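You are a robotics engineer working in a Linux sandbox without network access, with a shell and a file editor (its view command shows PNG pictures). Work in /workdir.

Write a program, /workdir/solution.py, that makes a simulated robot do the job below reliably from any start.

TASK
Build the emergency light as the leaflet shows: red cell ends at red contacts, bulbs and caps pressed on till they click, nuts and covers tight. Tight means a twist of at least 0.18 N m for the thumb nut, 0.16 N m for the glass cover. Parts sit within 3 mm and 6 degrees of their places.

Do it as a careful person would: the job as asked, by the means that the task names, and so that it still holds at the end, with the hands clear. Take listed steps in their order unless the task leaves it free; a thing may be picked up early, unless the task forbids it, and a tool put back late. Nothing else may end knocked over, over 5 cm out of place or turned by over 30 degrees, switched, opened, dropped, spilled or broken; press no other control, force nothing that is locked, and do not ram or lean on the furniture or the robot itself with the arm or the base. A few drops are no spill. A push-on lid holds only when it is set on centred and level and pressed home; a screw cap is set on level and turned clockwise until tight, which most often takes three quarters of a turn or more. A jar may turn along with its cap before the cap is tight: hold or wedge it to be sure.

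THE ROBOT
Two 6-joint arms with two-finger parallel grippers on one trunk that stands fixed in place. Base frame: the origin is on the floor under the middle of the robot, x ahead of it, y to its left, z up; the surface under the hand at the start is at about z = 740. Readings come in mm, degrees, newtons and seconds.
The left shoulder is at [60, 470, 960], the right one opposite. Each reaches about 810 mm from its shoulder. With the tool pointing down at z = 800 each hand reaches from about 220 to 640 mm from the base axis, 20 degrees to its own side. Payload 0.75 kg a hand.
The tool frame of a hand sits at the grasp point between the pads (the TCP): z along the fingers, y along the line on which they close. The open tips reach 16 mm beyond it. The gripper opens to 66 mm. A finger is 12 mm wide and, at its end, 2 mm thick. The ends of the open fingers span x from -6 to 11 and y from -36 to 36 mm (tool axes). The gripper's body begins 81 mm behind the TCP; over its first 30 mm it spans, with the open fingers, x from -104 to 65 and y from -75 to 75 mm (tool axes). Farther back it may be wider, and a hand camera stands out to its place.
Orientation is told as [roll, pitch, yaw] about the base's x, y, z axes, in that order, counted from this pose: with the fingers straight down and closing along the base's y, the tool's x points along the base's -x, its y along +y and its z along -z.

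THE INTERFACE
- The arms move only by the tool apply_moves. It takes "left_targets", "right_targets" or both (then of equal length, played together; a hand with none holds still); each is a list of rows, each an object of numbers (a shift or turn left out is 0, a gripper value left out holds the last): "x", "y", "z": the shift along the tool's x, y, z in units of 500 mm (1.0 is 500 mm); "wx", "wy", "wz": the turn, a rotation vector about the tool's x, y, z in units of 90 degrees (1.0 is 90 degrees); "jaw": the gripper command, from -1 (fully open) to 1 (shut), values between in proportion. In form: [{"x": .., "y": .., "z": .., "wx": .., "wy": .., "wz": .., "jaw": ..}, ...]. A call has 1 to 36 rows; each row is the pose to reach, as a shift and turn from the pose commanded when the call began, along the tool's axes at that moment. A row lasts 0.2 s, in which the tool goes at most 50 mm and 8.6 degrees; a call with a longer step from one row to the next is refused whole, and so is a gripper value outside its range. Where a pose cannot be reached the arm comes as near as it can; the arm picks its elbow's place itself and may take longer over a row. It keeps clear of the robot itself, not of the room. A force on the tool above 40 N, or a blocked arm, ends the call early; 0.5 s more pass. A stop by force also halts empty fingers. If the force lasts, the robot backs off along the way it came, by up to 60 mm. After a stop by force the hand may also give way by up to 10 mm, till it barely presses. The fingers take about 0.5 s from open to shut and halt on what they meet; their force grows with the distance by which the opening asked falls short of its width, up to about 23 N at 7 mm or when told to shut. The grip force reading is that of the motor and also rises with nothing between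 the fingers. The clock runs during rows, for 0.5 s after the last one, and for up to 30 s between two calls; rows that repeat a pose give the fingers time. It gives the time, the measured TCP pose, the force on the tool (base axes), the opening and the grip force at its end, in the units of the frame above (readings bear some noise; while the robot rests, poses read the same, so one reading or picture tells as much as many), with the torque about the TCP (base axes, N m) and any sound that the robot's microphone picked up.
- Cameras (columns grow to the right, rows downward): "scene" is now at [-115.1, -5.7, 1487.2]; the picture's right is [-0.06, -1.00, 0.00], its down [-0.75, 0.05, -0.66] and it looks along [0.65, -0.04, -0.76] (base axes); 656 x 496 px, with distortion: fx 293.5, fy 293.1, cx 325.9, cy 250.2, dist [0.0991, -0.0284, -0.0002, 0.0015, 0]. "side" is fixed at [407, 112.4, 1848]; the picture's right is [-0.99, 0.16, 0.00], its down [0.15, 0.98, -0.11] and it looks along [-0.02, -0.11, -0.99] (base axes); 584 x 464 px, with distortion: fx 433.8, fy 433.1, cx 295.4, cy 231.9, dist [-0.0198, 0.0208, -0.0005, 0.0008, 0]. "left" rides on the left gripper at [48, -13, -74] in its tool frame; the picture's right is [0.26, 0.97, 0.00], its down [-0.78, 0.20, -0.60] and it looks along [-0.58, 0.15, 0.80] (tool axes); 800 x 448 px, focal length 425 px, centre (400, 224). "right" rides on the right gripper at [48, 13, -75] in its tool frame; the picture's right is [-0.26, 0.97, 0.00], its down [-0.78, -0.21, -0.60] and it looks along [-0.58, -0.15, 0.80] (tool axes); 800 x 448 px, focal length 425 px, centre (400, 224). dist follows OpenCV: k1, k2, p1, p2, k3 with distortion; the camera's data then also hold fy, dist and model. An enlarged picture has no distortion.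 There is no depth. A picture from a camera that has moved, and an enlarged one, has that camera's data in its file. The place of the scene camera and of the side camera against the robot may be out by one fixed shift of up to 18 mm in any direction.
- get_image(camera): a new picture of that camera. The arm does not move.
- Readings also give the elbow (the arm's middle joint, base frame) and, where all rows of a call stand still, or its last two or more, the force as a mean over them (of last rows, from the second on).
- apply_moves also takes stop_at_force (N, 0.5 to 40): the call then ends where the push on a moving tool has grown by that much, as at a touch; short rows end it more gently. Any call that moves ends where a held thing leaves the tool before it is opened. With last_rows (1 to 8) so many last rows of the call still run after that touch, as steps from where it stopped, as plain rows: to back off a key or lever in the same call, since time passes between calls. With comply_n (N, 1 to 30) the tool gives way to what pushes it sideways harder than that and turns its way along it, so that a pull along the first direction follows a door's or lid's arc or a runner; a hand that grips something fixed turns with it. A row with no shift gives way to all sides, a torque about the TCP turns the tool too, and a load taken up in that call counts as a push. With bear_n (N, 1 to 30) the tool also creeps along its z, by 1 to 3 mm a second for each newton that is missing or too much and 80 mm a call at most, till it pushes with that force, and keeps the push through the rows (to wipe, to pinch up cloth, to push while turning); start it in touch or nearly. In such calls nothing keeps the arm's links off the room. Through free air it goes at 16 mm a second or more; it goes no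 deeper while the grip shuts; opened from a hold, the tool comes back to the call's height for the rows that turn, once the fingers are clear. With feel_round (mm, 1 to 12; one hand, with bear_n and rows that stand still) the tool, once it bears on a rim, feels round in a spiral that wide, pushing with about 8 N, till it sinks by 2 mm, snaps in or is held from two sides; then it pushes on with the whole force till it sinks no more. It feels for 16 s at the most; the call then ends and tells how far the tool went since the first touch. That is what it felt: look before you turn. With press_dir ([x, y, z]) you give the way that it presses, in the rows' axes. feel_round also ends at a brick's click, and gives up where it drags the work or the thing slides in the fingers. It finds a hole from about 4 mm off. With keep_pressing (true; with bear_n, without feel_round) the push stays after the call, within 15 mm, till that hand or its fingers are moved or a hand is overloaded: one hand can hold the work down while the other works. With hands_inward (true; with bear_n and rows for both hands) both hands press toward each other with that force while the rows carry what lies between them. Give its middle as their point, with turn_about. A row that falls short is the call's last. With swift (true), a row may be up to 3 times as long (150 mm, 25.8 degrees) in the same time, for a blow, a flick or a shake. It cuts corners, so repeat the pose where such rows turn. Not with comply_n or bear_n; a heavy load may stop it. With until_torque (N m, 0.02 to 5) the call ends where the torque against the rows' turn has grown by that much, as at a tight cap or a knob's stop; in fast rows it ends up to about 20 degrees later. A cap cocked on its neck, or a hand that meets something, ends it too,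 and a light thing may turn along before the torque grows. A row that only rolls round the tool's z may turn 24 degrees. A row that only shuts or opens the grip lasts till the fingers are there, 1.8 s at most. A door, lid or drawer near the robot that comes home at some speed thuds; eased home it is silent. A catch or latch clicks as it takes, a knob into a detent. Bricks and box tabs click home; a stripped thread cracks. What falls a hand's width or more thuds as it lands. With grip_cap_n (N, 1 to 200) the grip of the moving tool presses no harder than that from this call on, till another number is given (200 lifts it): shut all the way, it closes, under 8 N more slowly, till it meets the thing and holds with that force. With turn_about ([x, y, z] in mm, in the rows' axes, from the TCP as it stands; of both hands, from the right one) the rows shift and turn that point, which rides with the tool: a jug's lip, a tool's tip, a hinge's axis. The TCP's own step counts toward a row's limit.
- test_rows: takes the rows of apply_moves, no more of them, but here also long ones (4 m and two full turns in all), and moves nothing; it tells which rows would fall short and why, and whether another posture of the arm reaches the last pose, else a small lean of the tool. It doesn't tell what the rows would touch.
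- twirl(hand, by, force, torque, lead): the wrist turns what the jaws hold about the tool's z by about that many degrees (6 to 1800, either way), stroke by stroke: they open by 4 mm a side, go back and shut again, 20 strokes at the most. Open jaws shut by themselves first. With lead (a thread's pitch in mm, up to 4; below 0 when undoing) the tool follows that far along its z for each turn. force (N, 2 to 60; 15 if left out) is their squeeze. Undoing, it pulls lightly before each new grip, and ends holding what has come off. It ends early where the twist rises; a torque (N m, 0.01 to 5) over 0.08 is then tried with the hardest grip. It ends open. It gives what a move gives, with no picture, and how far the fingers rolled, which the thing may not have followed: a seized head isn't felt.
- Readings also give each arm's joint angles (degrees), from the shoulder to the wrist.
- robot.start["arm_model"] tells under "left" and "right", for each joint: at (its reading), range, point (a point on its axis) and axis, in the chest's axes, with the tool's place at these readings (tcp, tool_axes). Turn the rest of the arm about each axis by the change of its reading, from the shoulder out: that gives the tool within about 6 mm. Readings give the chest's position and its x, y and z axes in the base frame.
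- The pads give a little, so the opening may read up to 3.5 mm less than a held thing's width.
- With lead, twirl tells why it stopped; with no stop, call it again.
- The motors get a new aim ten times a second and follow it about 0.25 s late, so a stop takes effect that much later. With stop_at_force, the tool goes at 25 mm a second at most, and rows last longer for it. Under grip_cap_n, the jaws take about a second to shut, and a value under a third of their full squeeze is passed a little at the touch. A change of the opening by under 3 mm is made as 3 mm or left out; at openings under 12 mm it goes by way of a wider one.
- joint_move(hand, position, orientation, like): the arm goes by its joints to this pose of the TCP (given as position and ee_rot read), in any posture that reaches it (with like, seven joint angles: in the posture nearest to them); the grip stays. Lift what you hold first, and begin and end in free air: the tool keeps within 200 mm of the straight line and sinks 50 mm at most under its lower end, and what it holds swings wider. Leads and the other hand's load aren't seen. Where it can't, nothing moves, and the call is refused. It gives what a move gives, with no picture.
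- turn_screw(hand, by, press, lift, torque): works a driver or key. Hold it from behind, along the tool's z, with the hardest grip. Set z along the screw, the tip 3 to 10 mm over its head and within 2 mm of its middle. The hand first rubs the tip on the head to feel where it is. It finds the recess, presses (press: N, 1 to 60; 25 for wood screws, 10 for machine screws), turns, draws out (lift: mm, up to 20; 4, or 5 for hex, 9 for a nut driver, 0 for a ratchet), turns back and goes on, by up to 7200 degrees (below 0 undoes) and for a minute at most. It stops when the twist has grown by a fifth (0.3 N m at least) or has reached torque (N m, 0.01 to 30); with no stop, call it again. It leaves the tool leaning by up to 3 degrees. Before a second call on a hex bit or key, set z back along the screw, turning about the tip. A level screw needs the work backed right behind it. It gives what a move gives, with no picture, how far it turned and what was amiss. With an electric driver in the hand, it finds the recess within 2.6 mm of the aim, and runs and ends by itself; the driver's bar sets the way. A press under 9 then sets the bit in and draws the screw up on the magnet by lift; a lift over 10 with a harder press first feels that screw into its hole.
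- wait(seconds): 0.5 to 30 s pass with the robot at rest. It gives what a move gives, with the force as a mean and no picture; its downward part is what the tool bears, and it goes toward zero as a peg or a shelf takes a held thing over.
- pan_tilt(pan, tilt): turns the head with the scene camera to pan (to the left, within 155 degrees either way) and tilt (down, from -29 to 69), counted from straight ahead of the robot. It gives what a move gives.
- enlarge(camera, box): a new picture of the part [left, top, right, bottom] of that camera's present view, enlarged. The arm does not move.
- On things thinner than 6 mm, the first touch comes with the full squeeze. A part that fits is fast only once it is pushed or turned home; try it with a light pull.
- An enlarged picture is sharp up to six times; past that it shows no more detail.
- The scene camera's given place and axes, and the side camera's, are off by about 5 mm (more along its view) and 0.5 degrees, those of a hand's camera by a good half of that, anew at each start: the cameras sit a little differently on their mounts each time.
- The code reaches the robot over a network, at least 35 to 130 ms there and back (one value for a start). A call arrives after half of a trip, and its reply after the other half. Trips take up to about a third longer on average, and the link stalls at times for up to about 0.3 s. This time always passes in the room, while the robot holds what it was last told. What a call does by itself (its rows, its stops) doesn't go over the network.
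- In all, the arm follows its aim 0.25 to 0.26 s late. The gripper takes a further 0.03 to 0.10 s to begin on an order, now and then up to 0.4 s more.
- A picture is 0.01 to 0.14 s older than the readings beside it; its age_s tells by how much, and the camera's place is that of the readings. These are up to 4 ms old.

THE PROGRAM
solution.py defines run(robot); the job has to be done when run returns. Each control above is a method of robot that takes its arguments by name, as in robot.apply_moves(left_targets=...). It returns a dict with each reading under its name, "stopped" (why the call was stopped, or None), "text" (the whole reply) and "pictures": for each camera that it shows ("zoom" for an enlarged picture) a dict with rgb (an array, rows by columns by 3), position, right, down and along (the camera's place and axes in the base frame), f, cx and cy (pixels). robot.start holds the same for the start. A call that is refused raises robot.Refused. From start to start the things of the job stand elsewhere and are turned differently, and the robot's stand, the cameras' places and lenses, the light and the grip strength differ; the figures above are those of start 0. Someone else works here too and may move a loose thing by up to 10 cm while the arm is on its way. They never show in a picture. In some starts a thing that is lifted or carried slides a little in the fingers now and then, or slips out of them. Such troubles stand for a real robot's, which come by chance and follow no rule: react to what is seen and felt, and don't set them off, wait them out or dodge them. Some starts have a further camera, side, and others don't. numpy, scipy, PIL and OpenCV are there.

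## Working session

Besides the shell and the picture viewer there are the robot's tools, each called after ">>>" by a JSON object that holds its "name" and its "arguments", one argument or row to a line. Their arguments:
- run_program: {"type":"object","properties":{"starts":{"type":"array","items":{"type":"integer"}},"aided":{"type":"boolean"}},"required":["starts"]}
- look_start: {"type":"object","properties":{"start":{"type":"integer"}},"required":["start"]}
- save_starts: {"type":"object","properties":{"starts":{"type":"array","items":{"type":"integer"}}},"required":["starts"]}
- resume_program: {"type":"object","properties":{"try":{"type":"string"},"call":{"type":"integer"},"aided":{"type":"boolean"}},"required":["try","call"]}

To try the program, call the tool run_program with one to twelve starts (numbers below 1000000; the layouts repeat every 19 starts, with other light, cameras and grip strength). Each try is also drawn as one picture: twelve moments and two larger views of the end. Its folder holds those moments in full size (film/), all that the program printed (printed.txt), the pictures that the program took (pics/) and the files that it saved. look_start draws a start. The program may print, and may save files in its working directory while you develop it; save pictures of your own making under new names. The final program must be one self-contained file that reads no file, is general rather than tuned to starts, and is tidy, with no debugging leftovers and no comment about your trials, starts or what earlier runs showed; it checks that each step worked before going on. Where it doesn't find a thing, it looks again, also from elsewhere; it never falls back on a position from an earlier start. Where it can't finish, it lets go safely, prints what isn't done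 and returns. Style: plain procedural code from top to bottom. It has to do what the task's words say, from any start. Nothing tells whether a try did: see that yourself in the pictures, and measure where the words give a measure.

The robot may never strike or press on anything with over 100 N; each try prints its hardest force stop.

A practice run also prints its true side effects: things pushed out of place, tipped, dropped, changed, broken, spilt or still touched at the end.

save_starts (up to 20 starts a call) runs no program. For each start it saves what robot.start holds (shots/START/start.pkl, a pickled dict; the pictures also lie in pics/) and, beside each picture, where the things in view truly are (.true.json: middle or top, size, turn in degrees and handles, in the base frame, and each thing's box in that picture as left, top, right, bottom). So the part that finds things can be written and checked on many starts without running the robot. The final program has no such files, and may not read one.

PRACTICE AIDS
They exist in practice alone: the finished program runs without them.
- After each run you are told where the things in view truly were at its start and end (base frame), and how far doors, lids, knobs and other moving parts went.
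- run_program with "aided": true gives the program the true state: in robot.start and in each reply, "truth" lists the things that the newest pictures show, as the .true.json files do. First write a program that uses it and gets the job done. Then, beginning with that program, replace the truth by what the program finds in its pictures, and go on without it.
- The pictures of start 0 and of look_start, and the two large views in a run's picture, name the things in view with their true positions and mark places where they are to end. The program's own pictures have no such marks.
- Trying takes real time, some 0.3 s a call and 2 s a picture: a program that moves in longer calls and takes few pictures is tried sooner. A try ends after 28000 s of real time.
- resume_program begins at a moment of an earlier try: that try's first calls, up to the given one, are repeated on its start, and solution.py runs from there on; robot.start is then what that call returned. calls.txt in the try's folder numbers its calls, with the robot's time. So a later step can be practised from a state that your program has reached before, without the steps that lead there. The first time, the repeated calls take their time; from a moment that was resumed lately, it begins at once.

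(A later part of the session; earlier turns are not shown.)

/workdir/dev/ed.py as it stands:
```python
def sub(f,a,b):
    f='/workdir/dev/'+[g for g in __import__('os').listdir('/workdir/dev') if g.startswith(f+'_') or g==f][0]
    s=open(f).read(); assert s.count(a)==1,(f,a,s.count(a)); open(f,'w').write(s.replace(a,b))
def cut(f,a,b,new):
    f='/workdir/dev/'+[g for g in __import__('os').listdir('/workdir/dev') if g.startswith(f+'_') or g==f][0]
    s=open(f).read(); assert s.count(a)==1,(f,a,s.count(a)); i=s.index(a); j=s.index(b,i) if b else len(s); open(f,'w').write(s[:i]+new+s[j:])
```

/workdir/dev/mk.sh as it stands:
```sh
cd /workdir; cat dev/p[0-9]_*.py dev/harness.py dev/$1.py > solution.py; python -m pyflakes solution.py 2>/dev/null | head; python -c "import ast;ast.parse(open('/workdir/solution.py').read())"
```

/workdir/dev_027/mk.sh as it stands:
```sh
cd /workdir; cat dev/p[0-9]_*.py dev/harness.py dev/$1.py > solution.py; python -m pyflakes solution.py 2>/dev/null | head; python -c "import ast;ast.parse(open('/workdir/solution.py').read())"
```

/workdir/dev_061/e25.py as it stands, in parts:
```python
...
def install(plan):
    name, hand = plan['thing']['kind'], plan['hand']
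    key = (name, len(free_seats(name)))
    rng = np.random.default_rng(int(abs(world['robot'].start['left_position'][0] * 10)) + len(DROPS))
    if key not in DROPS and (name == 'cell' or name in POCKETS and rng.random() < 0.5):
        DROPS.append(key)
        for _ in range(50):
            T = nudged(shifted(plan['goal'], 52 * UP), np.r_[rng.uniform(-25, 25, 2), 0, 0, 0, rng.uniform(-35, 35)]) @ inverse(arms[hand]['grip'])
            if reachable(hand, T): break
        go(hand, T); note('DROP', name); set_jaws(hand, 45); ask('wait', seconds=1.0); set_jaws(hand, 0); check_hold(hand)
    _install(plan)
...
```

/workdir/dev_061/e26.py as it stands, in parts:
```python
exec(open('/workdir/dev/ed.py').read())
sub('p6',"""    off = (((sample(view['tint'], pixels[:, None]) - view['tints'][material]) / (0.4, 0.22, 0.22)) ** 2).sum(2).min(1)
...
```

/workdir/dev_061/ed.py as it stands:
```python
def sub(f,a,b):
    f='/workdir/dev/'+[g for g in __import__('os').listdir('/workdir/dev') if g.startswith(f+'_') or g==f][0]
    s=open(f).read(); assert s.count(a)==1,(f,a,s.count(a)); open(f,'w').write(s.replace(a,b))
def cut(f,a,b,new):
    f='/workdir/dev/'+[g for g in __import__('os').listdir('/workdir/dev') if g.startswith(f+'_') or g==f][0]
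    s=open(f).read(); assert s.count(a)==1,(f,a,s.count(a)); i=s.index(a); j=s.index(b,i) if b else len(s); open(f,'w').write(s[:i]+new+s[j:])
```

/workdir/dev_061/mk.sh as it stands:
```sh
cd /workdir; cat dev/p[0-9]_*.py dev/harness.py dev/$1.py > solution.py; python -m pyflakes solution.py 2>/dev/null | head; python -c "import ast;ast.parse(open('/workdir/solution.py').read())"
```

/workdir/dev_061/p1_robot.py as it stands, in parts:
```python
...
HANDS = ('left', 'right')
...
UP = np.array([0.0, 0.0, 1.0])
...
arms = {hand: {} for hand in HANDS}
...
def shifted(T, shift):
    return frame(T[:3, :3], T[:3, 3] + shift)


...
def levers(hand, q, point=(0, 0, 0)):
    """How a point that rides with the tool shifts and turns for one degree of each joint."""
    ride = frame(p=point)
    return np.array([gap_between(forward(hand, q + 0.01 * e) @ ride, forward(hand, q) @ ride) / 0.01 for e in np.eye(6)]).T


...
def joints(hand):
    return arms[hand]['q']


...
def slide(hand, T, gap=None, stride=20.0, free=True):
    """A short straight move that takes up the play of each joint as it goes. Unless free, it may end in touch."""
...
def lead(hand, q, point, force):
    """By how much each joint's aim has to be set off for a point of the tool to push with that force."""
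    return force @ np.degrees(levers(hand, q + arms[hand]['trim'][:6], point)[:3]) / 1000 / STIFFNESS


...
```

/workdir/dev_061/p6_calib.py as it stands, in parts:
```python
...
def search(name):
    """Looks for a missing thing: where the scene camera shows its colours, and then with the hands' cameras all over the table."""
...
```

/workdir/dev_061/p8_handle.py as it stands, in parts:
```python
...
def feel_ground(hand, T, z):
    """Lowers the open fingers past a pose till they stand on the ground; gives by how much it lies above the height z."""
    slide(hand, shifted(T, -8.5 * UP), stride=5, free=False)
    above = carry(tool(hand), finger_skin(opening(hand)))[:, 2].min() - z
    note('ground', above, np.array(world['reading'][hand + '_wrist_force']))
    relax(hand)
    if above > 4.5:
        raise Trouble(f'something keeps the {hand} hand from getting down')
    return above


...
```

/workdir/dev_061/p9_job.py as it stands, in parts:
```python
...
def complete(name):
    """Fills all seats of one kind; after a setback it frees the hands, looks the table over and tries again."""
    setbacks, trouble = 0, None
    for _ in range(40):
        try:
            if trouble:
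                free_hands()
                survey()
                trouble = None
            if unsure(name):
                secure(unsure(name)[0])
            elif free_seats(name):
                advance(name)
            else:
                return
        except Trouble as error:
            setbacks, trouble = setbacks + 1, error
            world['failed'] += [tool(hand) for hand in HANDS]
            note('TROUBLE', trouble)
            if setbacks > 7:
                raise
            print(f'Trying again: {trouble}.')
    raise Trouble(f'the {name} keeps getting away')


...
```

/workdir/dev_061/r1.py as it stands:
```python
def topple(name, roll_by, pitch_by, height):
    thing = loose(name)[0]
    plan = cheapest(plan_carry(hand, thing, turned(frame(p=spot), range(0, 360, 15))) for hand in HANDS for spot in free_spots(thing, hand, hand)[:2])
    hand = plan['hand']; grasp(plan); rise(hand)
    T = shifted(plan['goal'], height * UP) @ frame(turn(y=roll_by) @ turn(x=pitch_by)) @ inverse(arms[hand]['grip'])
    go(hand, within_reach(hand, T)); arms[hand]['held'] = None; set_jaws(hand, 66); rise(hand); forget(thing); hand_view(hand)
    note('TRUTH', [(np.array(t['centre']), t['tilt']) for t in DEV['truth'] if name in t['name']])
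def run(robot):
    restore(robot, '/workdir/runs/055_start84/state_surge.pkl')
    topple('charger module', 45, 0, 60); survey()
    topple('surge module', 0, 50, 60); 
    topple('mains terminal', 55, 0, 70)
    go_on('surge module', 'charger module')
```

```bash
cd /workdir && cat dev/p7*.py
```

```text
# ---------------------------------------------------------------- choosing grips and ways

ORDER = ('cell', 'surge module', 'mains terminal', 'charger module', 'front plate', 'thumb nut',
         'green cap', 'red cap', 'bulb', 'reflector', 'glass cover')
PAD = np.array([2.5, 0.0, 11.0])
GRIP_HEIGHT = {'cell': 9, 'charger module': 16, 'surge module': 14, 'mains terminal': 12, 'thumb nut': 11,
               'green cap': 9, 'red cap': 9, 'bulb': 18, 'reflector': 24, 'glass cover': 16, 'front plate': 11, 'housing': 35}
PITCH = {'thumb nut': 1.0, 'glass cover': 2.0}
CLICKING = ('green cap', 'red cap', 'bulb')
TOPPLING = CLICKING + tuple(PITCH)
LIFT = 42.0


def seats(name):
    """The places of a kind of thing, in the housing's frame."""
    if name == 'cell':
        return [level(x, 0, FLOOR_Z - 1.2, 90 if i % 2 == 0 else -90) for i, x in enumerate(CELL_X)]
    if name in POCKETS:
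        return [level(*POCKETS[name][:2], FLOOR_Z)]
    if name in ('green cap', 'red cap'):
        return [level(0, PEG_Y if name == 'green cap' else -PEG_Y, WALL_Z + BLOCK_Z)]
    if name == 'front plate':
        return [level(0, 0, WALL_Z)]
    return [level((STUD_X if name == 'thumb nut' else LAMP_X) * side, 0, WALL_Z + PLATE_Z) for side in (-1, 1)]


def free_seats(name):
    filled = [thing['seat'][:3, 3] for thing in built() if thing['kind'] == name]
    return [seat for seat in seats(name) if all(np.linalg.norm(seat[:3, 3] - place) > 5 for place in filled)]


def seat_pose(seat, height=0.0):
    return shifted(things_of('housing')[0]['pose'] @ seat, height * UP)


def grips(name, upright=False, lean=0):
    """The ways to hold a kind of thing, the most upright first: each with its cost, its width and the tool's pose on the thing.

    A thing that has to be tipped over is best held at a lean to its own axis, and a small one with the very ends of the fingers.
    """
    kind = KINDS[name]
    widths = {'front plate': (24, 99), 'housing': (99, 4)}.get(name, [2 * half for half in kind['half']])
    places = {'housing': [(x, y) for x in (0, -35, 35, -70, 70) for y in (-58, 58)], 'cell': [(0, 0), (-9, 0), (9, 0)],
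              'charger module': [(0, 0), (0, -20), (0, 20)]}.get(name, [(0, 0)])
    for off in [0] if upright else sorted(range(-48, 49, 8), key=abs):
        for tilt, (x, y), yaw in product(sorted({off + lean, off - lean}), places, (0, 180, 90, 270) if kind['fold'] else (0,)):
            width, R, pad = widths[yaw % 180 == 0], attitude(yaw, tilt), PAD * (not upright, 1, 1) + 2.5 * UP * (lean > 0 and max(kind['half']) < 10)
            z = GRIP_HEIGHT[name] + 0.04 * min(abs(tilt), 180 - abs(tilt))
            if width < 60:
                yield dict(cost=(off / 20) ** 2 + abs(off) / 40 + (abs(x) / 100 if name == 'housing' else np.hypot(x, y) / 6), width=width,
                           pose=frame(R, (x, y, z if abs(tilt) < 100 else kind['height'] - z) - R @ pad))


def grips_across(thing):
    """The ways to hold a toppled module with the fingers closing level; one that is wedged askew gets pinched by its edges."""
    kind, pose = KINDS[thing['kind']], thing['pose']
    spans, middle = pose[:3, :3] * (*kind['half'], kind['height'] / 2), carry(pose, centre_of(kind))
    for x, y, _ in pose[:3, :3].T[np.abs(pose[2, :3]) < 0.72]:
        for tilt, yaw, back in product((0, -15, 15, -30, 30, -40, 40, -45, 45, -50, 50), (90, 270), (0, 2, 4, 7)):
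            R = attitude(np.degrees(np.arctan2(y, x)) + yaw, tilt)
            width = 2 * np.abs(R[:, 1] @ spans).sum()
            if width < 50:
                yield dict(cost=abs(tilt) / 30 + back / 2, width=width, pose=inverse(pose) @ frame(R, middle - R @ (PAD + back * UP)))


def turned(T, yaws):
    return [T @ level(0, 0, 0, yaw) for yaw in yaws]


def alike(name, T):
    """The poses in which a thing looks as it does in this one."""
    return turned(T, range(0, 360, KINDS[name]['fold'] or 15))


def hover_over(T, name):
    """Where the hand looks at a thing before it takes it: with the fingertips clear of its top, and both its ends in view."""
    back, aside = KINDS[name]['height'] - GRIP_HEIGHT[name] + 28, np.clip(max(KINDS[name]['half']) - 20, 0, 15)
    return shifted(T, (UP - T[:3, 2]) / (1 - T[2, 2]) * back + T[:3, 0] * (aside, aside, 0))


def strain(hand, T, heavy=False):
    """A cost for the posture, which is endless out of reach.

    A stretched arm or a straight wrist moves badly, the more so under load. A pose in which a step has failed is shunned too.
    """
    if T[2, 2] > -0.45 or not reachable(hand, T):
        return np.inf
    q = joints_for(hand, T)
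    straight = max((70 if heavy else 52) - q[2], 0) / 9
    stretch = max(q[1] - 60, 0) / 6 + straight + max(straight - 0.5, 0) ** 2
    near_trunk = max(150 - carry(T, (-110, 0, -120))[0], 0) / 30
    apart = [(np.linalg.norm((carry(T, PAD) - carry(other, PAD))[:2]), np.sum(T[:3, :3] * other[:3, :3])) for other in world['failed']]
    tried = sum(1.5 * (distance < 5) + (distance < 25 and trace > 2.9) for distance, trace in apart)
    return stretch + 4 * abs(T[2, 1]) + abs(q[3]) / 60 + max(q[4] - 105, 28 - q[4], 0) / 12 + (q[5] / 150) ** 2 + near_trunk + tried


def near_platform(T, gap):
    """A cost for the hand's nearness to the edge of the robot's platform, where the arm may refuse to go on."""
    points = carry(T, np.r_[finger_skin(gap + 8), BODY_SKIN])
    return max(PLATFORM_X + 11 - points[points[:, 2] < PLATFORM_Z + 5, 0].min(initial=np.inf), 0) / 4


def best_stance(hand, thing, options):
    """The cheapest of options = [(cost, tool pose, gap)] that the hand can reach, with room for it there and above."""
    best = (np.inf, None, None)
    for cost, T, gap in sorted(((cost + strain(hand, T, reach_of(thing) > 100), T, gap) for cost, T, gap in options), key=lambda option: option[0]):
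        if cost >= best[0]:
            break
        above = [shifted(T, LIFT * UP), hover_over(T, thing['kind'])]
        cost += max(strain(hand, pose) for pose in above) / 10 + near_platform(T, gap)
        if cost < best[0]:
            room = min(hand_clearance(pose, gap, [thing]) for pose in [T, shifted(T, 0.4 * LIFT * UP)] + above)
            if room > 0.8 and cost + max(8 - room, 0) / 4 < best[0]:
                best = (cost + max(8 - room, 0) / 4, T, gap)
    return best


def penned(thing):
    """Whether something else than bare table lies beside a thing, as when a cell is between the pegs of its rack."""
    room, across = world['room'], KINDS[thing['kind']]['half'][1] + 12
    return room['table'][pixels_at(room['plan'], carry(thing['pose'], [(x, y, 0) for x in (-8, 0, 8) for y in (-across, across)]))].mean() < 0.4


def pick_stance(hand, thing, grip):
    """The fingers may close on an oblong thing askew; they then turn it straight, if it is free to turn."""
    if not KINDS[thing['kind']]['fold']:
        return best_stance(hand, thing, [(0, T @ grip['pose'], min(grip['width'] + 14, 66)) for T in alike(thing['kind'], thing['pose'])])
    most = {'cell': 50, 'charger module': 40, 'front plate': 0, 'housing': 0}.get(thing['kind'], 20) * int(slant(thing['pose']) < 30)
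    skews, weight, options = range(-most, most + 1, 10), 1 + 3 * penned(thing), []
    for skew, T in zip(skews, turned(thing['pose'], skews)):
        gaps = (gap for gap in np.arange(grip['width'] + (8 if thing.get('astray') else 12), 67, 4)
                if not skew or distance_to(*body(thing), carry(T @ grip['pose'], finger_skin(gap))) > 4.5)
        options += [(weight * (abs(skew) / 8 + (skew / 30) ** 2), T @ grip['pose'], gap) for gap in islice(gaps, 1)]
    return best_stance(hand, thing, options)


def place_stance(hand, thing, grip, goals):
    return best_stance(hand, thing, [(0, T @ grip['pose'], min(grip['width'] + 7, 66)) for T in goals])


def cheapest(plans):
    return min(plans, key=lambda plan: plan['cost'], default=dict(cost=np.inf))


def plan_carry(hand, thing, goals, upright=False):
    """The best way for one hand to take a thing and put it in one of the goal poses; its cost is endless if there is none."""
    best, lean = dict(cost=np.inf), 8 * round((slant(thing['pose']) + slant(goals[0])) / 16)
    for grip in grips_across(thing) if thing['kind'] in POCKETS and slant(thing['pose']) > 9 else grips(thing['kind'], upright, lean):
        if best['cost'] <= grip['cost']:
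            continue
        place_cost, place, _ = place_stance(hand, thing, grip, goals)
        if grip['cost'] + place_cost < best['cost']:
            pick_cost, pick, gap = pick_stance(hand, thing, grip)
            if grip['cost'] + place_cost + pick_cost < best['cost']:
                best = dict(cost=grip['cost'] + place_cost + pick_cost, hand=hand, thing=thing, width=grip['width'], grip=grip['pose'],
                            pick=pick, gap=gap, goal=place @ inverse(grip['pose']))
    return best


def least_cost(name, stance, upright=False):
    """The lowest cost of a stance over all grips."""
    best = np.inf
    for grip in grips(name, upright):
        if grip['cost'] < best:
            best = min(best, grip['cost'] + stance(grip)[0])
    return best


def seat_costs(name, goals):
    """How well each hand reaches the best of the goal poses."""
    thing = loose(name)[0]
    return {hand: least_cost(name, lambda grip: place_stance(hand, thing, grip, goals), name in PITCH) for hand in HANDS}


def free_spots(thing, giver, taker, reserved=()):
    """Places on the bare table with room round them, those that both hands reach most easily first."""
    room = world['room']
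    free = room['bare'] & ~covered(room['plan'], [other for other in (*world['things'], *reserved) if other is not thing])
    spots = np.array([(x, y, TABLE_Z) for x in range(240, 600, 10) for y in range(-500, 600, 10)])
    spare = cv2.distanceTransform(free.astype(np.uint8), cv2.DIST_L2, 3)[pixels_at(room['plan'], spots)] - reach_of(thing)
    far = [np.linalg.norm((spots - SHOULDER[hand])[:, :2], axis=1) for hand in (giver, taker)]
    cost = (np.maximum(far[0] - 520, 0) / 60) ** 2 + (np.maximum(far[1] - 510, 0) / (25 if thing['kind'] in PITCH else 50)) ** 2
    cost += np.maximum(30 - spare, 0) / 15 + np.maximum(300 - spots[:, 0], 0) / 40 + np.linalg.norm(spots - thing['pose'][:3, 3], axis=1) / 2000
    chosen = []
    for spot in spots[spare > 4][np.argsort(cost[spare > 4])]:
        if len(chosen) < 10 and all(np.linalg.norm(spot - other) > 35 for other in chosen):
            chosen.append(spot)
    return chosen


def plan_relay(name, goals):
    """The best way to set a thing down at a spot from which a hand can take it to one of the goals."""
    places = seat_costs(name, goals)
    picks = [(least_cost(name, lambda grip: pick_stance(hand, thing, grip)), hand, thing) for hand in HANDS for thing in loose(name)]
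    pairs = sorted(((cost + places[taker], giver, taker, thing) for cost, giver, thing in picks for taker in HANDS), key=lambda pair: pair[0])
    best = dict(cost=np.inf)
    for least, giver, taker, thing in pairs:
        for spot in free_spots(thing, giver, taker):
            if best['cost'] <= least + 2.5:
                break
            for pose in turned(frame(p=spot), range(0, KINDS[name]['fold'] or 1, 30)):
                onward = plan_carry(taker, dict(thing, pose=pose), goals, name in PITCH)['cost']
                if onward < best['cost']:
                    plan = plan_carry(giver, thing, alike(name, pose))
                    best = cheapest([best, dict(plan, cost=plan['cost'] + onward)])
    return dict(best, cost=best['cost'] + 3, relay=True)


def plan_righting(thing):
    """The best way to stand a toppled thing up on a free spot, or else to tip it by a quarter turn so that this can be done next.

    A wedged module is only pulled out, and left to fall on one of its faces.
    """
    kind = KINDS[thing['kind']]
    stands = [(hand, turned(frame(p=spot), range(0, 360, 15))) for hand in HANDS for spot in free_spots(thing, hand, hand)[:4]]
    if thing['kind'] in POCKETS and np.abs(thing['pose'][2, :3]).max() < 0.96:
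        askew = shifted(thing['pose'], -np.r_[rim_points(thing).mean(0)[:2], rim_points(thing)[:, 2].min()])
        return dict(cheapest(plan_carry(hand, thing, [T @ askew for T in upright]) for hand, upright in stands), relay=True)
    best = cheapest(plan_carry(hand, thing, upright) for hand, upright in stands)
    for hand, upright in stands if best['cost'] > 12 and kind['fold'] < 360 else []:
        for T in upright[::2]:
            tipped = T @ frame(turn(x=90) if kind['fold'] else turn(y=90), kind['half'][1] * UP) @ frame(p=-kind['height'] / 2 * UP)
            plan = plan_carry(hand, thing, turned(tipped, (0, 180)))
            if plan['cost'] + 11 < best['cost']:
                best = cheapest([best, dict(plan, cost=plan['cost'] + 8 + plan_carry(hand, dict(thing, pose=tipped), upright)['cost'])])
        if best['cost'] < 21:
            break
    return dict(best, relay=True)


def overreach(hand, points):
    """By how many steps of 30 mm the points lie beyond the easy reach of the upright hand."""
    return np.maximum(np.linalg.norm((points - SHOULDER[hand])[..., :2], axis=-1) - 548, 0) / 30


def awkwardness(name, shifts):
    """For each shift of the housing: how badly the hands would then reach the free seats, the next ones above all, and how it would hem in the parts."""
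    total = 0
    for rank, kind in enumerate(ORDER[ORDER.index(name):]):
        weight = (2 if rank == 0 else 1) * (0.25 if ORDER.index(name) <= ORDER.index('thumb nut') < ORDER.index(kind) else 1)
        fetch = [min([(overreach(hand, thing['pose'][:3, 3]) / 2) ** 2 for thing in loose(kind)] + [2]) for hand in HANDS]
        for seat in free_seats(kind):
            over = np.array([overreach(hand, seat_pose(seat)[:3, 3] + shifts) for hand in HANDS])
            total += weight * (((over.T / 2) ** 2 + fetch).min(1) + (kind in PITCH or kind in CLICKING) * 1.5 * over.min(0) ** 2)
    for thing in spare_parts():
        x, y, _ = np.abs(carry(inverse(seat_pose(np.eye(4))), thing['pose'][:3, 3] - shifts)).T
        room = np.minimum(np.maximum(x - 115, y - 60), np.maximum(x - 142, y - 12)) - reach_of(thing)
        total += (np.clip(30 - room, 0, 35) / 20) ** 2
    return total


def overhang(thing):
    """How far a thing has to be drawn away from the robot before it can rise past the edge of its platform."""
    return max(PLATFORM_X + 8 - carry(thing['pose'], foot_of(thing))[:, 0].min(), 0)


def slides_freely(shift, ignore):
    """Whether the housing has room all along a shift, and leaves room to lift the plate."""
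    rim = np.array([(x, y) for x in np.linspace(-115, 115, 24) for y in (-60, 60)] + [(x, y) for x in (-115, 115) for y in np.linspace(-60, 60, 13)]
                   + [(x, y) for x in (-142, -128, 128, 142) for y in (-12, 0, 12)])
    length = np.linalg.norm(shift)
    ways = [(shift * share, min(0.2 * length * share - 5, 7)) for share in np.linspace(1, 0, int(length / 12) + 2)[1:-1]]
    ends = [(shift, 7)] + [(shift - (overhang(plate), 0, 0), 5) for plate in loose('front plate')]
    return all(clearance(carry(seat_pose(np.eye(4)), [(x, y, z) for x, y in rim + margin * np.sign(rim) for z in (5, 14)]) + way, [*built(), *ignore]) > 4
               for way, margin in ends + ways)


def plan_shift(name, urgent=False, ignore=()):
    """The best way to slide the housing towards the hands. Unless that is urgent, it has to gain much, and the hand has to pull."""
    base = support()
    shifts = np.array([(x, y, 0) for x in range(-160, 41, 10) for y in range(-240, 241, 10) if np.hypot(x, y) > (24 if urgent else 35)])
    gains = awkwardness(name, np.zeros((1, 3))) - awkwardness(name, shifts) - np.linalg.norm(shifts, axis=1) / 100
    for shift in shifts[np.argsort(-gains)[:np.sum(gains > (0.5 if urgent else 3.5))]]:
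        if slides_freely(shift, ignore):
            hands = [hand for hand in HANDS if urgent or (SHOULDER[hand] - base['pose'][:3, 3]) @ shift > 0]
            plan = cheapest(plan_carry(hand, base, [shifted(base['pose'], shift)]) for hand in hands)
            if plan['cost'] < 14:
                return dict(plan, shift=shift)
    return dict(cost=np.inf)


def plan_aside(things, reserved=()):
    """The best way to move one of these things to a free spot."""
    return dict(cheapest(plan_carry(hand, thing, turned(frame(p=spot), range(0, 360, 15)))
                         for thing in things for hand in HANDS for spot in free_spots(thing, hand, hand, reserved)[:3]), relay=True)


def plan_room(name):
    """A move that makes room for a kind of thing: of a part that hems it in, of the housing, or of a part that blocks the housing."""
    parts, base = spare_parts(), support()
    plan = plan_aside([other for other in parts for thing in loose(name) if other is not thing and not other.get('relayed')
                       and distance_to(*body(other), carry(thing['pose'], foot_of(thing)) + 12 * UP) < 25])
    if plan['cost'] < np.inf or any(thing['pose'][2, 3] > TABLE_Z + 8 and overlap(thing, base) for thing in parts):
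        return plan
    plan = plan_shift(name, True, parts)
    blocking = [thing for thing in parts if 'shift' in plan and not slides_freely(plan['shift'], [other for other in parts if other is not thing])]
    if not blocking:
        return plan
    plan = plan_aside(blocking, [dict(base, pose=shifted(base['pose'], plan['shift'] * share)) for share in (0.6, 1.2)])
    return plan if plan['cost'] < np.inf else plan_shift(name, True)


def fingertip(R):
    """The point of the fingertips that bears on a top when the tool is turned like this."""
    return np.array([2.6 - np.clip(42 * R[2, 0], -5.9, 5.9), 0, 16])


def top_of(kind):
    return min(kind['solids'][:, 4].max(), kind['height'] + 1)


def plan_touch(thing, gap):
    """The hand and the pose in which its fingertips stand on a thing's top, as upright as can be."""
    kind = KINDS[thing['kind']]
    top, yaws = thing['pose'][:3, 3] + top_of(kind) * UP, range(0, 360, 90 if kind['fold'] else 15)
    attitudes = [(tilt, attitude(heading(thing['pose']) + yaw, tilt)) for tilt in range(-40, 41, 8) for yaw in yaws]
    options = [(abs(tilt) / 10, frame(R, top - R @ fingertip(R)), gap) for tilt, R in attitudes]
    stances = [(*best_stance(hand, thing, options), hand) for hand in HANDS]
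    _, T, _, hand = min(stances, key=lambda stance: stance[0] + np.linalg.norm(tool(stance[3])[:3, 3] - top) / 800)
    if T is None:
        raise Trouble(f"no hand reaches the top of the {thing['kind']}")
    return hand, T
```

```bash
cd /workdir && export OMP_NUM_THREADS=1; cat > /tmp/c.py <<'E'
import json,re,glob
import numpy as np
exec(open('/workdir/dev/p1_robot.py').read())
for h in HANDS: arms[h]['trim']=np.zeros(15)
for run in sorted(glob.glob('/workdir/runs/061_*'))+sorted(glob.glob('/workdir/runs/055_*')):
    try: L={d['n']:d for d in map(json.loads, open(run+'/log.jsonl')) if 'r' in d}
    except Exception as e: continue
    for l in open(run+'/notes.txt'):
        if ' ground ' in l:
            n=int(l.split()[0]); d=L[n]; h='left' if 'left_targets' in d['kw'] else 'right'
            q=np.delete(d['r'][h+'_joint angles'],2)
            give=levers(h,q)[2]@lead(h,q,(0,0,0),UP)
            J=levers(h,q)[:3]; C=np.array([J@lead(h,q,(0,0,0),e) for e in np.eye(3)])
            print(run[-8:],h[0],q.round(),'give %.2f'%give,'held %.2f'%(1/np.linalg.inv(C)[2,2]),l.split(' ',2)[2].strip())
E
python /tmp/c.py
```

```text
start101 r [36. 56. 58.  1. 57.  8.] give 1.75 held 1.08 ground -0.56 [-13.3 -8.8 10.4]
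start101 l [61. 49. 72.  4. 61. -0.] give 1.30 held 0.98 ground 1.77 [-1.6 5.9 13.8]
start101 l [61. 61. 51.  2. 45.  2.] give 2.32 held 1.06 ground 2.19 [-9.1 16.8 10.1]
start102 r [ 40.  17. 139.   3.  29.   7.] give 0.29 held 0.25 ground 0.39 [-4.3 -3.6 25.0]
start102 l [63. 54. 61.  2. 65.  2.] give 1.47 held 1.08 ground 1.77 [-3.7 8.1 18.0]
start102 r [ 48.  30. 112.   0.  36.   2.] give 0.75 held 0.50 ground 0.53 [-6.9 -8.1 20.0]
start102 l [63. 54. 62.  2. 64.  2.] give 1.47 held 1.08 ground 1.22 [-3.2 8.8 16.2]
start103 r [ 29.  19. 139.  -2.  39.  -3.] give 0.27 held 0.27 ground 0.28 [-5.0 -3.3 24.2]
start103 r [ 49.  27. 121.  -0.  50.   1.] give 0.45 held 0.45 ground 0.38 [-6.8 -8.7 27.0]
start104 r [ 21.  25. 122.  -1.  25.   7.] give 0.71 held 0.40 ground -0.15 [-15.2 -4.5 23.0]
start104 r [29. 48. 74.  1. 58. -3.] give 1.28 held 0.94 ground -0.51 [-12.4 -6.5 13.1]
_start92 r [ 29.  28. 114.   3.  40.  12.] give 0.64 held 0.49 ground -0.94 [-4.5 -2.1 20.8]
_start92 l [64. 56. 57. -0. 67.  5.] give 1.49 held 1.11 ground 0.65 [-10.6 22.1 14.6]
_start92 r [ 40.  35. 102.   3.  47.  -6.] give 0.84 held 0.64 ground 0.30 [-2.0 -2.1 18.0]
_start92 l [65. 56. 57. -1. 68.  6.] give 1.49 held 1.12 ground 0.38 [-8.6 19.4 15.7]
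_start93 r [ 55.  24. 124.   3.  32.  54.] give 0.55 held 0.39 ground 0.77 [-4.3 -5.5 20.0]
_start93 l [62. 49. 73. -0. 58.  2.] give 1.30 held 0.95 ground -0.13 [-7.1 17.5 12.5]
_start93 l [ 66.  60.  54.   5.  43. -12.] give 2.31 held 1.03 ground -0.53 [-9.7 22.1 8.2]
_start94 r [ 41.  37. 103.   3.  63.   4.] give 0.67 held 0.67 ground 0.43 [-10.3 -9.9 21.1]
_start94 l [67. 56. 58. -1. 58.  2.] give 1.72 held 1.08 ground 0.67 [-6.9 15.7 15.9]
_start95 r [ 33.  35. 102.  -2.  45.   2.] give 0.85 held 0.63 ground 1.73 [-9.3 -5.1 17.3]
_start95 l [60. 53. 65.  0. 63.  0.] give 1.40 held 1.04 ground -0.45 [-2.5 5.8 14.7]
_start95 r [ 38.  26. 119.  -2.  36.   7.] give 0.59 held 0.44 ground 0.30 [-8.5 -6.1 20.5]
_start95 l [59. 53. 64. -0. 64. -0.] give 1.40 held 1.04 ground -0.60 [-2.5 4.7 9.4]
_start96 r [ 44.  26. 122. -30.  31. 103.] give 0.64 held 0.44 ground 0.43 [-11.6 -8.4 27.2]
_start96 r [ 43.  26. 120.  -3.  25.  20.] give 0.76 held 0.41 ground -0.37 [-10.8 -11.4 20.2]
_start97 r [ 52.  33. 111.  -1.  62.  -3.] give 0.59 held 0.59 ground -0.14 [-7.9 -9.4 21.3]
_start97 r [42. 38. 98.  1. 69. -0.] give 0.73 held 0.73 ground -0.24 [-9.0 -6.6 19.7]
_start98 r [ 35.  16. 144.  22.  31.  25.] give 0.24 held 0.23 ground -0.80 [-1.5 -3.0 14.6]
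_start98 r [ 37.  18. 136.   3.  24.  -5.] give 0.39 held 0.26 ground -0.13 [-8.7 -5.9 24.9]
_start99 l [70. 65. 42.  2. 47. -6.] give 2.50 held 1.13 ground 2.54 [-3.7 10.1 16.5]
_start99 r [ 44.  32. 108.  -3.  39.   1.] give 0.80 held 0.55 ground 0.86 [-3.9 -4.6 25.4]
_start99 l [64. 53. 64. -1. 62.  4.] give 1.45 held 1.05 ground 0.90 [-8.4 17.4 15.1]
_start79 r [ 38.  17. 142.  16.  34.  19.] give 0.25 held 0.24 ground -0.43 [1.0 -0.5 11.7]
_start79 r [ 36.  18. 136.   3.  23.  -6.] give 0.40 held 0.26 ground -1.02 [-1.2 -0.7 20.5]
_start81 r [ 44.  34. 102.   2.  41.  26.] give 0.93 held 0.63 ground 1.27 [-5.2 -7.1 16.7]
_start81 r [ 49.  20. 132.   3.  26.   1.] give 0.46 held 0.30 ground -0.36 [-5.6 -6.1 21.1]
_start83 r [ 41.  17. 139.  -0.  30.  -4.] give 0.28 held 0.25 ground -0.58 [-6.4 -3.8 36.7]
_start83 l [63. 55. 60.  2. 65.  2.] give 1.48 held 1.09 ground 1.78 [-10.1 19.9 11.4]
_start83 r [ 48.  30. 112.   1.  37.   3.] give 0.74 held 0.50 ground -0.32 [-5.0 -3.8 18.5]
_start83 l [63. 55. 60.  2. 65.  3.] give 1.47 held 1.09 ground 1.54 [-7.3 18.1 13.5]
_start84 r [ 29.  19. 139.  -2.  39.  -2.] give 0.27 held 0.27 ground -0.02 [-1.9 -1.3 38.3]
_start84 r [ 49.  27. 121.  -0.  49.   1.] give 0.45 held 0.44 ground 0.31 [-4.8 -5.0 26.3]
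_start86 r [41. 37. 97. -3. 47. -4.] give 0.92 held 0.68 ground 0.85 [-4.6 -3.7 19.1]
_start86 l [59. 55. 60. -1. 65. -3.] give 1.48 held 1.09 ground 2.40 [-13.0 19.6 20.2]
_start86 l [57. 62. 47. -0. 54. -4.] give 2.14 held 1.16 ground 2.50 [-14.0 22.5 13.6]
_start87 r [ 35.  22. 129.  -3.  30.   5.] give 0.45 held 0.33 ground 0.52 [-10.1 -5.9 34.5]
_start87 r [ 24.  27. 119.  -2.  35.  -7.] give 0.60 held 0.44 ground 0.71 [-8.7 -3.9 20.8]
_start88 l [70. 61. 50.  3. 45. -9.] give 2.35 held 1.07 ground 3.52 [-7.8 21.9 13.7]
_start88 l [66. 64. 44. -4. 48.  5.] give 2.42 held 1.12 ground 2.30 [-7.4 18.3 13.0]
_start89 r [ 52.  35. 107.   0.  61.   8.] give 0.62 held 0.62 ground -0.67 [-9.0 -10.5 20.8]
_start89 r [45. 44. 88.  3. 70. 14.] give 0.86 held 0.83 ground -0.18 [0.9 0.5 12.4]
_start90 r [41. 37. 96.  3. 44. -4.] give 1.00 held 0.68 ground -0.42 [-9.6 -9.5 13.8]
_start90 l [62. 50. 69.  2. 61.  0.] give 1.36 held 1.00 ground 1.15 [-1.5 2.2 14.8]
_start90 l [54. 61. 53. -7. 34. 13.] give 2.62 held 0.97 ground 0.72 [-11.2 14.3 12.7]
_start91 l [67. 47. 76.  5. 58. 25.] give 1.24 held 0.93 ground 0.54 [-6.5 11.5 13.1]
_start91 l [57. 55. 61.  0. 50. 18.] give 1.87 held 1.04 ground 0.35 [-4.5 5.4 14.5]
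```

```bash
cd /workdir && python - <<'E'
exec(open('/workdir/dev/ed.py').read())
sub('p8','''    slide(hand, shifted(T, -8.5 * UP), stride=5, free=False)
''','''    give = levers(hand, joints(hand))[2] @ lead(hand, joints(hand), (0, 0, 0), UP)
    slide(hand, shifted(T, -min(5.5 + 2.5 * give, 8.5) * UP), stride=5, free=False)
''')
sub('p8','''    """Lowers the open fingers past a pose till they stand on the ground; gives by how much it lies above the height z."""''',
'''    """Lowers the open fingers past a pose, the farther the softer the arm is there; gives by how much the ground lies above the height z."""''')
sub('p9','if setbacks > 7:','if setbacks > 10:')
sub('p9','for _ in range(40):','for _ in range(50):')
E
sed -i 's#055_start84/state_surge#061_start103/state_surge#' dev/r1.py; sh dev/mk.sh r1
python - <<'E'
import json,glob,re
for run in sorted(glob.glob('/workdir/runs/061_*')):
    L=[d for d in map(json.loads, open(run+'/log.jsonl')) if 'r' in d]
    snaps=[(d['tag'].split()[0]) for d in L if 'snap' in str(d['r'].get('heard'))]
    other=[(d['n'],d['tag'].split()[0] if d['tag'] else '',d['r']['heard']) for d in L if d['r'].get('heard') and 'snap' not in str(d['r'].get('heard'))]
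    tw=[max(map(float,re.search(r'\[(.*)\]',l).group(1).split())) for l in open(run+'/notes.txt') if 'twists' in l]
    print(run[-8:],snaps,tw,other)
E
```

```text
start101 ['green', 'red', 'bulb', 'bulb'] [30.0, 29.3, 28.3, 14.0, 12.7, 41.0] []
start102 ['green', 'red', 'bulb', 'bulb'] [33.3, 28.3, 29.3, 36.3] []
start103 ['green', 'red', 'bulb', 'bulb'] [30.3, 35.0, 28.7, 36.0] []
start104 ['green', 'red', 'bulb', 'bulb'] [28.0, 34.0, 26.3, 26.3] []
_start92 ['green', 'red', 'bulb', 'bulb'] [12.3, 29.3, 30.7, 39.0, 27.3] []
_start93 ['green', 'red', 'bulb', 'bulb'] [39.7, 29.3, 16.3, 14.7, 13.0, 26.3, 8.7, 30.3] []
_start94 ['green', 'red', 'bulb', 'bulb'] [30.7, 28.3, 26.0, 13.3, 13.0, 34.0] []
_start95 ['green', 'red', 'bulb', 'bulb'] [29.0, 31.7, 30.3, 30.3] []
_start96 ['green', 'red', 'bulb', 'bulb'] [29.7, 30.7, 27.0, 30.0] []
_start97 ['green', 'red', 'bulb', 'bulb'] [30.3, 30.0, 27.0, 32.0] []
_start98 ['green', 'red', 'bulb', 'bulb'] [33.0, 33.3, 35.7, 26.0] []
_start99 ['green', 'red', 'bulb', 'bulb'] [29.0, 28.3, 27.3, 29.0] []
```

>>> {"name": "resume_program", "arguments": {
  "try": "061_start103",
  "call": 162
}}

```text
start 103: the program crashed; ended at 296 s after 11 calls; force stops 0; side effects: none; picture: runs/062_start103/film.png
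truly, at the start (base frame, mm): emergency light housing middle [464.0, -24.0, 770.0], turned -94.0 degrees; battery cell middle [510.0, 416.0, 749.0], turned -20.0 degrees; battery cell middle [580.0, 340.0, 749.0], turned -28.0 degrees; battery cell middle [637.0, 232.0, 749.0], turned 108.0 degrees; battery cell middle [428.0, 224.0, 754.0], turned 1.0 degrees; charger module middle [311.0, 425.0, 754.0], turned -29.0 degrees; mains terminal middle [519.0, 176.0, 749.0], turned 86.0 degrees; surge module middle [358.0, 220.0, 752.0], turned 65.0 degrees; front plate middle [265.0, 0.0, 765.0], turned -90.0 degrees; spot reflector middle [544.0, -260.0, 757.0], turned 77.0 degrees; spot reflector middle [372.0, -226.0, 757.0], turned -20.0 degrees; thumb nut middle [370.0, 154.0, 752.0], turned -72.0 degrees; spot bulb middle [298.0, -232.0, 753.0], turned -111.0 degrees; glass cover middle [458.0, -226.0, 760.0], turned -129.0 degrees; thumb nut middle [307.0, 242.0, 752.0], turned -130.0 degrees; spot bulb middle [332.0, -360.0, 753.0], turned -9.0 degrees
truly, at the end (base frame, mm): emergency light housing middle [419.0, 23.0, 770.0], turned -109.0 degrees; battery cell middle [426.0, 41.0, 761.0], turned -19.0 degrees; battery cell middle [448.0, 103.0, 761.0], turned -20.0 degrees; battery cell middle [415.0, 11.0, 761.0], turned 161.0 degrees; battery cell middle [436.0, 72.0, 761.0], turned 160.0 degrees; charger module middle [416.0, 542.0, 749.0], turned -88.0 degrees; mains terminal middle [519.0, 176.0, 749.0], turned 86.0 degrees; surge module middle [358.0, 220.0, 752.0], turned 65.0 degrees; front plate middle [264.0, 0.0, 765.0], turned -90.0 degrees; spot reflector middle [544.0, -260.0, 757.0], turned 77.0 degrees; spot reflector middle [372.0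, -226.0, 757.0], turned -20.0 degrees; thumb nut middle [370.0, 154.0, 752.0], turned -72.0 degrees; spot bulb middle [298.0, -232.0, 753.0], turned -111.0 degrees; glass cover middle [458.0, -226.0, 760.0], turned -129.0 degrees; thumb nut middle [307.0, 242.0, 752.0], turned -130.0 degrees; spot bulb middle [332.0, -360.0, 753.0], turned -9.0 degrees
Traceback (most recent call last):
  File "solution.py", line 2325, in run
    topple('charger module', 45, 0, 60); survey()
    ~~~~~~^^^^^^^^^^^^^^^^^^^^^^^^^^^^^
  File "solution.py", line 2322, in topple
    note('TRUTH', [(np.array(t['centre']), t['tilt']) for t in DEV['truth'] if name in t['name']])
                                                               ~~~^^^^^^^^^
KeyError: 'truth'
```

>>> {"name": "resume_program", "arguments": {
  "try": "061_start103",
  "call": 162,
  "aided": true
}}

```text
start 103: the program ran to its end; ended at 1093 s after 265 calls; force stops 0; side effects: none; picture: runs/063_start103/film.png
truly, at the start (base frame, mm): emergency light housing middle [464.0, -24.0, 770.0], turned -94.0 degrees; battery cell middle [510.0, 416.0, 749.0], turned -20.0 degrees; battery cell middle [580.0, 340.0, 749.0], turned -28.0 degrees; battery cell middle [637.0, 232.0, 749.0], turned 108.0 degrees; battery cell middle [428.0, 224.0, 754.0], turned 1.0 degrees; charger module middle [311.0, 425.0, 754.0], turned -29.0 degrees; mains terminal middle [519.0, 176.0, 749.0], turned 86.0 degrees; surge module middle [358.0, 220.0, 752.0], turned 65.0 degrees; front plate middle [265.0, 0.0, 765.0], turned -90.0 degrees; spot reflector middle [544.0, -260.0, 757.0], turned 77.0 degrees; spot reflector middle [372.0, -226.0, 757.0], turned -20.0 degrees; thumb nut middle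 [370.0, 154.0, 752.0], turned -72.0 degrees; spot bulb middle [298.0, -232.0, 753.0], turned -111.0 degrees; glass cover middle [458.0, -226.0, 760.0], turned -129.0 degrees; thumb nut middle [307.0, 242.0, 752.0], turned -130.0 degrees; spot bulb middle [332.0, -360.0, 753.0], turned -9.0 degrees
truly, at the end (base frame, mm): emergency light housing middle [419.0, 22.0, 770.0], turned -109.0 degrees; battery cell middle [426.0, 41.0, 761.0], turned -19.0 degrees; battery cell middle [447.0, 103.0, 761.0], turned -20.0 degrees; battery cell middle [415.0, 11.0, 761.0], turned 161.0 degrees; battery cell middle [436.0, 72.0, 761.0], turned 160.0 degrees; charger module middle [416.0, 504.0, 749.0], turned 114.0 degrees; mains terminal middle [512.0, 252.0, 751.0], turned -120.0 degrees; surge module middle [418.0, -65.0, 764.0], turned -109.0 degrees; front plate middle [264.0, 0.0, 765.0], turned -90.0 degrees; spot reflector middle [544.0, -260.0, 757.0], turned 77.0 degrees; spot reflector middle [372.0, -226.0, 757.0], turned -20.0 degrees; thumb nut middle [370.0, 154.0, 752.0], turned -72.0 degrees; spot bulb middle [298.0, -232.0, 753.0], turned -111.0 degrees; glass cover middle [458.0, -226.0, 760.0], turned -129.0 degrees; thumb nut middle [307.0, 242.0, 752.0], turned -130.0 degrees; spot bulb middle [332.0, -360.0, 753.0], turned -9.0 degrees
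Trying again: the hands find no way to bring a mains terminal to its place.
Trying again: the hands find no way to bring a mains terminal to its place.
Trying again: the hands find no way to bring a mains terminal to its place.
Trying again: the hands find no way to bring a mains terminal to its place.
Trying again: the hands find no way to bring a mains terminal to its place.
Trying again: the hands find no way to bring a mains terminal to its place.
Trying again: the hands find no way to bring a mains terminal to its place.
Trying again: the hands find no way to bring a mains terminal to its place.
Trying again: the hands find no way to bring a mains terminal to its place.
Trying again: the hands find no way to bring a mains terminal to its place.
Stopped the hands find no way to bring a mains terminal to its place
```

```bash
cd /workdir; cat runs/063_start103/notes.txt | grep -v ' sight \|work 0.[7-9]\|route\|stroke\|misfits\|survey' | cut -c1-190 | head -70
```

```text
165 t284 hover charger module 0.88 [0.4 -0.5 0.8 0.1 -0.0 -0.4]
168 t288 closed 17.10 18 [1.0 0.6 0.4 -0.0 0.2 0.1] 23.10
173 t296 TRUTH (([416.0 504.0 749.0] 90))
182 t310 hover surge module 0.93 [0.4 -0.1 0.4 0.0 -0.0 0.8]
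186 t315 closed 21.00 22 [-0.5 -0.1 -0.3 -0.0 -0.1 0.2] 23.10
191 t321 TRUTH (([342.0 322.0 752.0] 0))
193 t327 hover mains terminal 0.94 [-0.2 -0.6 0.9 0.0 0.0 1.0]
196 t331 closed 21.00 22 [-0.3 0.9 -1.0 -0.0 0.1 0.1] 23.30
201 t338 TRUTH (([512.0 252.0 751.0] 90))
208 t341 ===== surge module left  6.03 24.00 [344.4 322.6] [419.6 -65.7] [62.2 62.0 45.4 -21.6 56.6 -129.1]
210 t352 hover surge module 0.89 [0.3 -0.5 2.4 0.0 0.0 -0.3]
213 t355 closed 21.00 22 [0.3 1.0 -0.6 0.1 -0.0 -0.2] 23.20
215 t357 in hand 0.93 [-0.1 -0.1 0.1 0.0 -0.0 -0.1] 21.00 4 0.00 0
222 t367 in 0 [0.1 1.6 6.3 0.2 -0.1 0.0] [0.9 -0.4 1.5 -0.3 -0.2 -0.0] [-10.3 17.7 6.6]
231 t387 touch right 0.29 [-0.7 -0.3 0.3 -0.1 0.2 -0.1] [-8.1 -8.5 8.1]
241 t411 rounds (21.11 0.53) (21.11 0.53)
241 t411 roll 0 0.04 0.60 89.81
241 t411 roll 90 0.17 0.57 179.84
241 t411 roll 180 0.17 0.96 90.28
241 t411 roll 270 0.01 0.31 0.18
241 t411 examined mains terminal [504.8 247.1 770.0] 0.53 [518.6 259.8 752.0] 90.28
241 t411 TROUBLE the hands find no way to bring a mains terminal to its place
259 t473 rounds (25.92 0.52) (25.99 0.53)
259 t473 roll 0 0.04 0.59 89.71
259 t473 roll 90 0.17 0.56 179.77
259 t473 roll 180 0.17 0.94 90.53
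259 t473 roll 270 0.01 0.31 0.21
259 t473 examined mains terminal [504.8 247.1 770.0] 0.53 [518.5 259.8 752.0] 90.53
259 t473 TROUBLE the hands find no way to bring a mains terminal to its place
277 t535 rounds (25.88 0.52) (25.93 0.52)
277 t535 roll 0 0.04 0.57 89.71
277 t535 roll 90 0.17 0.58 179.87
277 t535 roll 180 0.17 0.95 90.48
277 t535 roll 270 0.01 0.31 0.20
277 t535 examined mains terminal [504.8 247.1 770.0] 0.52 [518.5 259.9 752.1] 90.48
277 t535 TROUBLE the hands find no way to bring a mains terminal to its place
297 t604 rounds (32.23 0.56) (32.23 0.56)
297 t604 roll 0 0.04 0.62 89.62
297 t604 roll 90 0.17 0.49 179.77
297 t604 roll 180 0.17 0.92 90.66
297 t604 roll 270 0.00 0.30 0.07
297 t604 examined mains terminal [504.8 247.1 770.0] 0.56 [518.5 259.7 752.0] 90.66
297 t604 TROUBLE the hands find no way to bring a mains terminal to its place
317 t674 rounds (32.55 0.57) (32.55 0.57)
317 t674 roll 0 0.04 0.64 89.65
317 t674 roll 90 0.17 0.59 179.65
317 t674 roll 180 0.17 0.94 90.48
317 t674 roll 270 0.00 0.33 0.24
317 t674 examined mains terminal [504.8 247.1 770.0] 0.57 [518.5 259.6 751.6] 90.48
317 t674 TROUBLE the hands find no way to bring a mains terminal to its place
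333 t734 rounds (21.86 0.55) (21.86 0.55)
333 t734 roll 0 0.04 0.61 89.85
333 t734 roll 90 0.17 0.59 179.88
333 t734 roll 180 0.17 0.94 90.26
333 t734 roll 270 0.01 0.34 0.13
333 t734 examined mains terminal [504.8 247.1 770.0] 0.55 [518.8 259.7 752.0] 90.26
333 t734 TROUBLE the hands find no way to bring a mains terminal to its place
349 t794 rounds (21.29 0.54) (21.49 0.55)
349 t794 roll 0 0.04 0.61 89.85
349 t794 roll 90 0.17 0.51 179.90
349 t794 roll 180 0.17 0.94 90.25
349 t794 roll 270 0.01 0.30 0.15
349 t794 examined mains terminal [504.8 247.1 770.0] 0.55 [518.7 259.8 752.1] 90.25
349 t794 TROUBLE the hands find no way to bring a mains terminal to its place
367 t856 rounds (26.06 0.52) (26.06 0.52)
367 t856 roll 0 0.04 0.58 89.76
367 t856 roll 90 0.17 0.56 179.77
367 t856 roll 180 0.17 0.93 90.54
367 t856 roll 270 0.01 0.27 0.26
367 t856 examined mains terminal [504.8 247.1 770.0] 0.52 [518.4 259.8 751.9] 90.54
```

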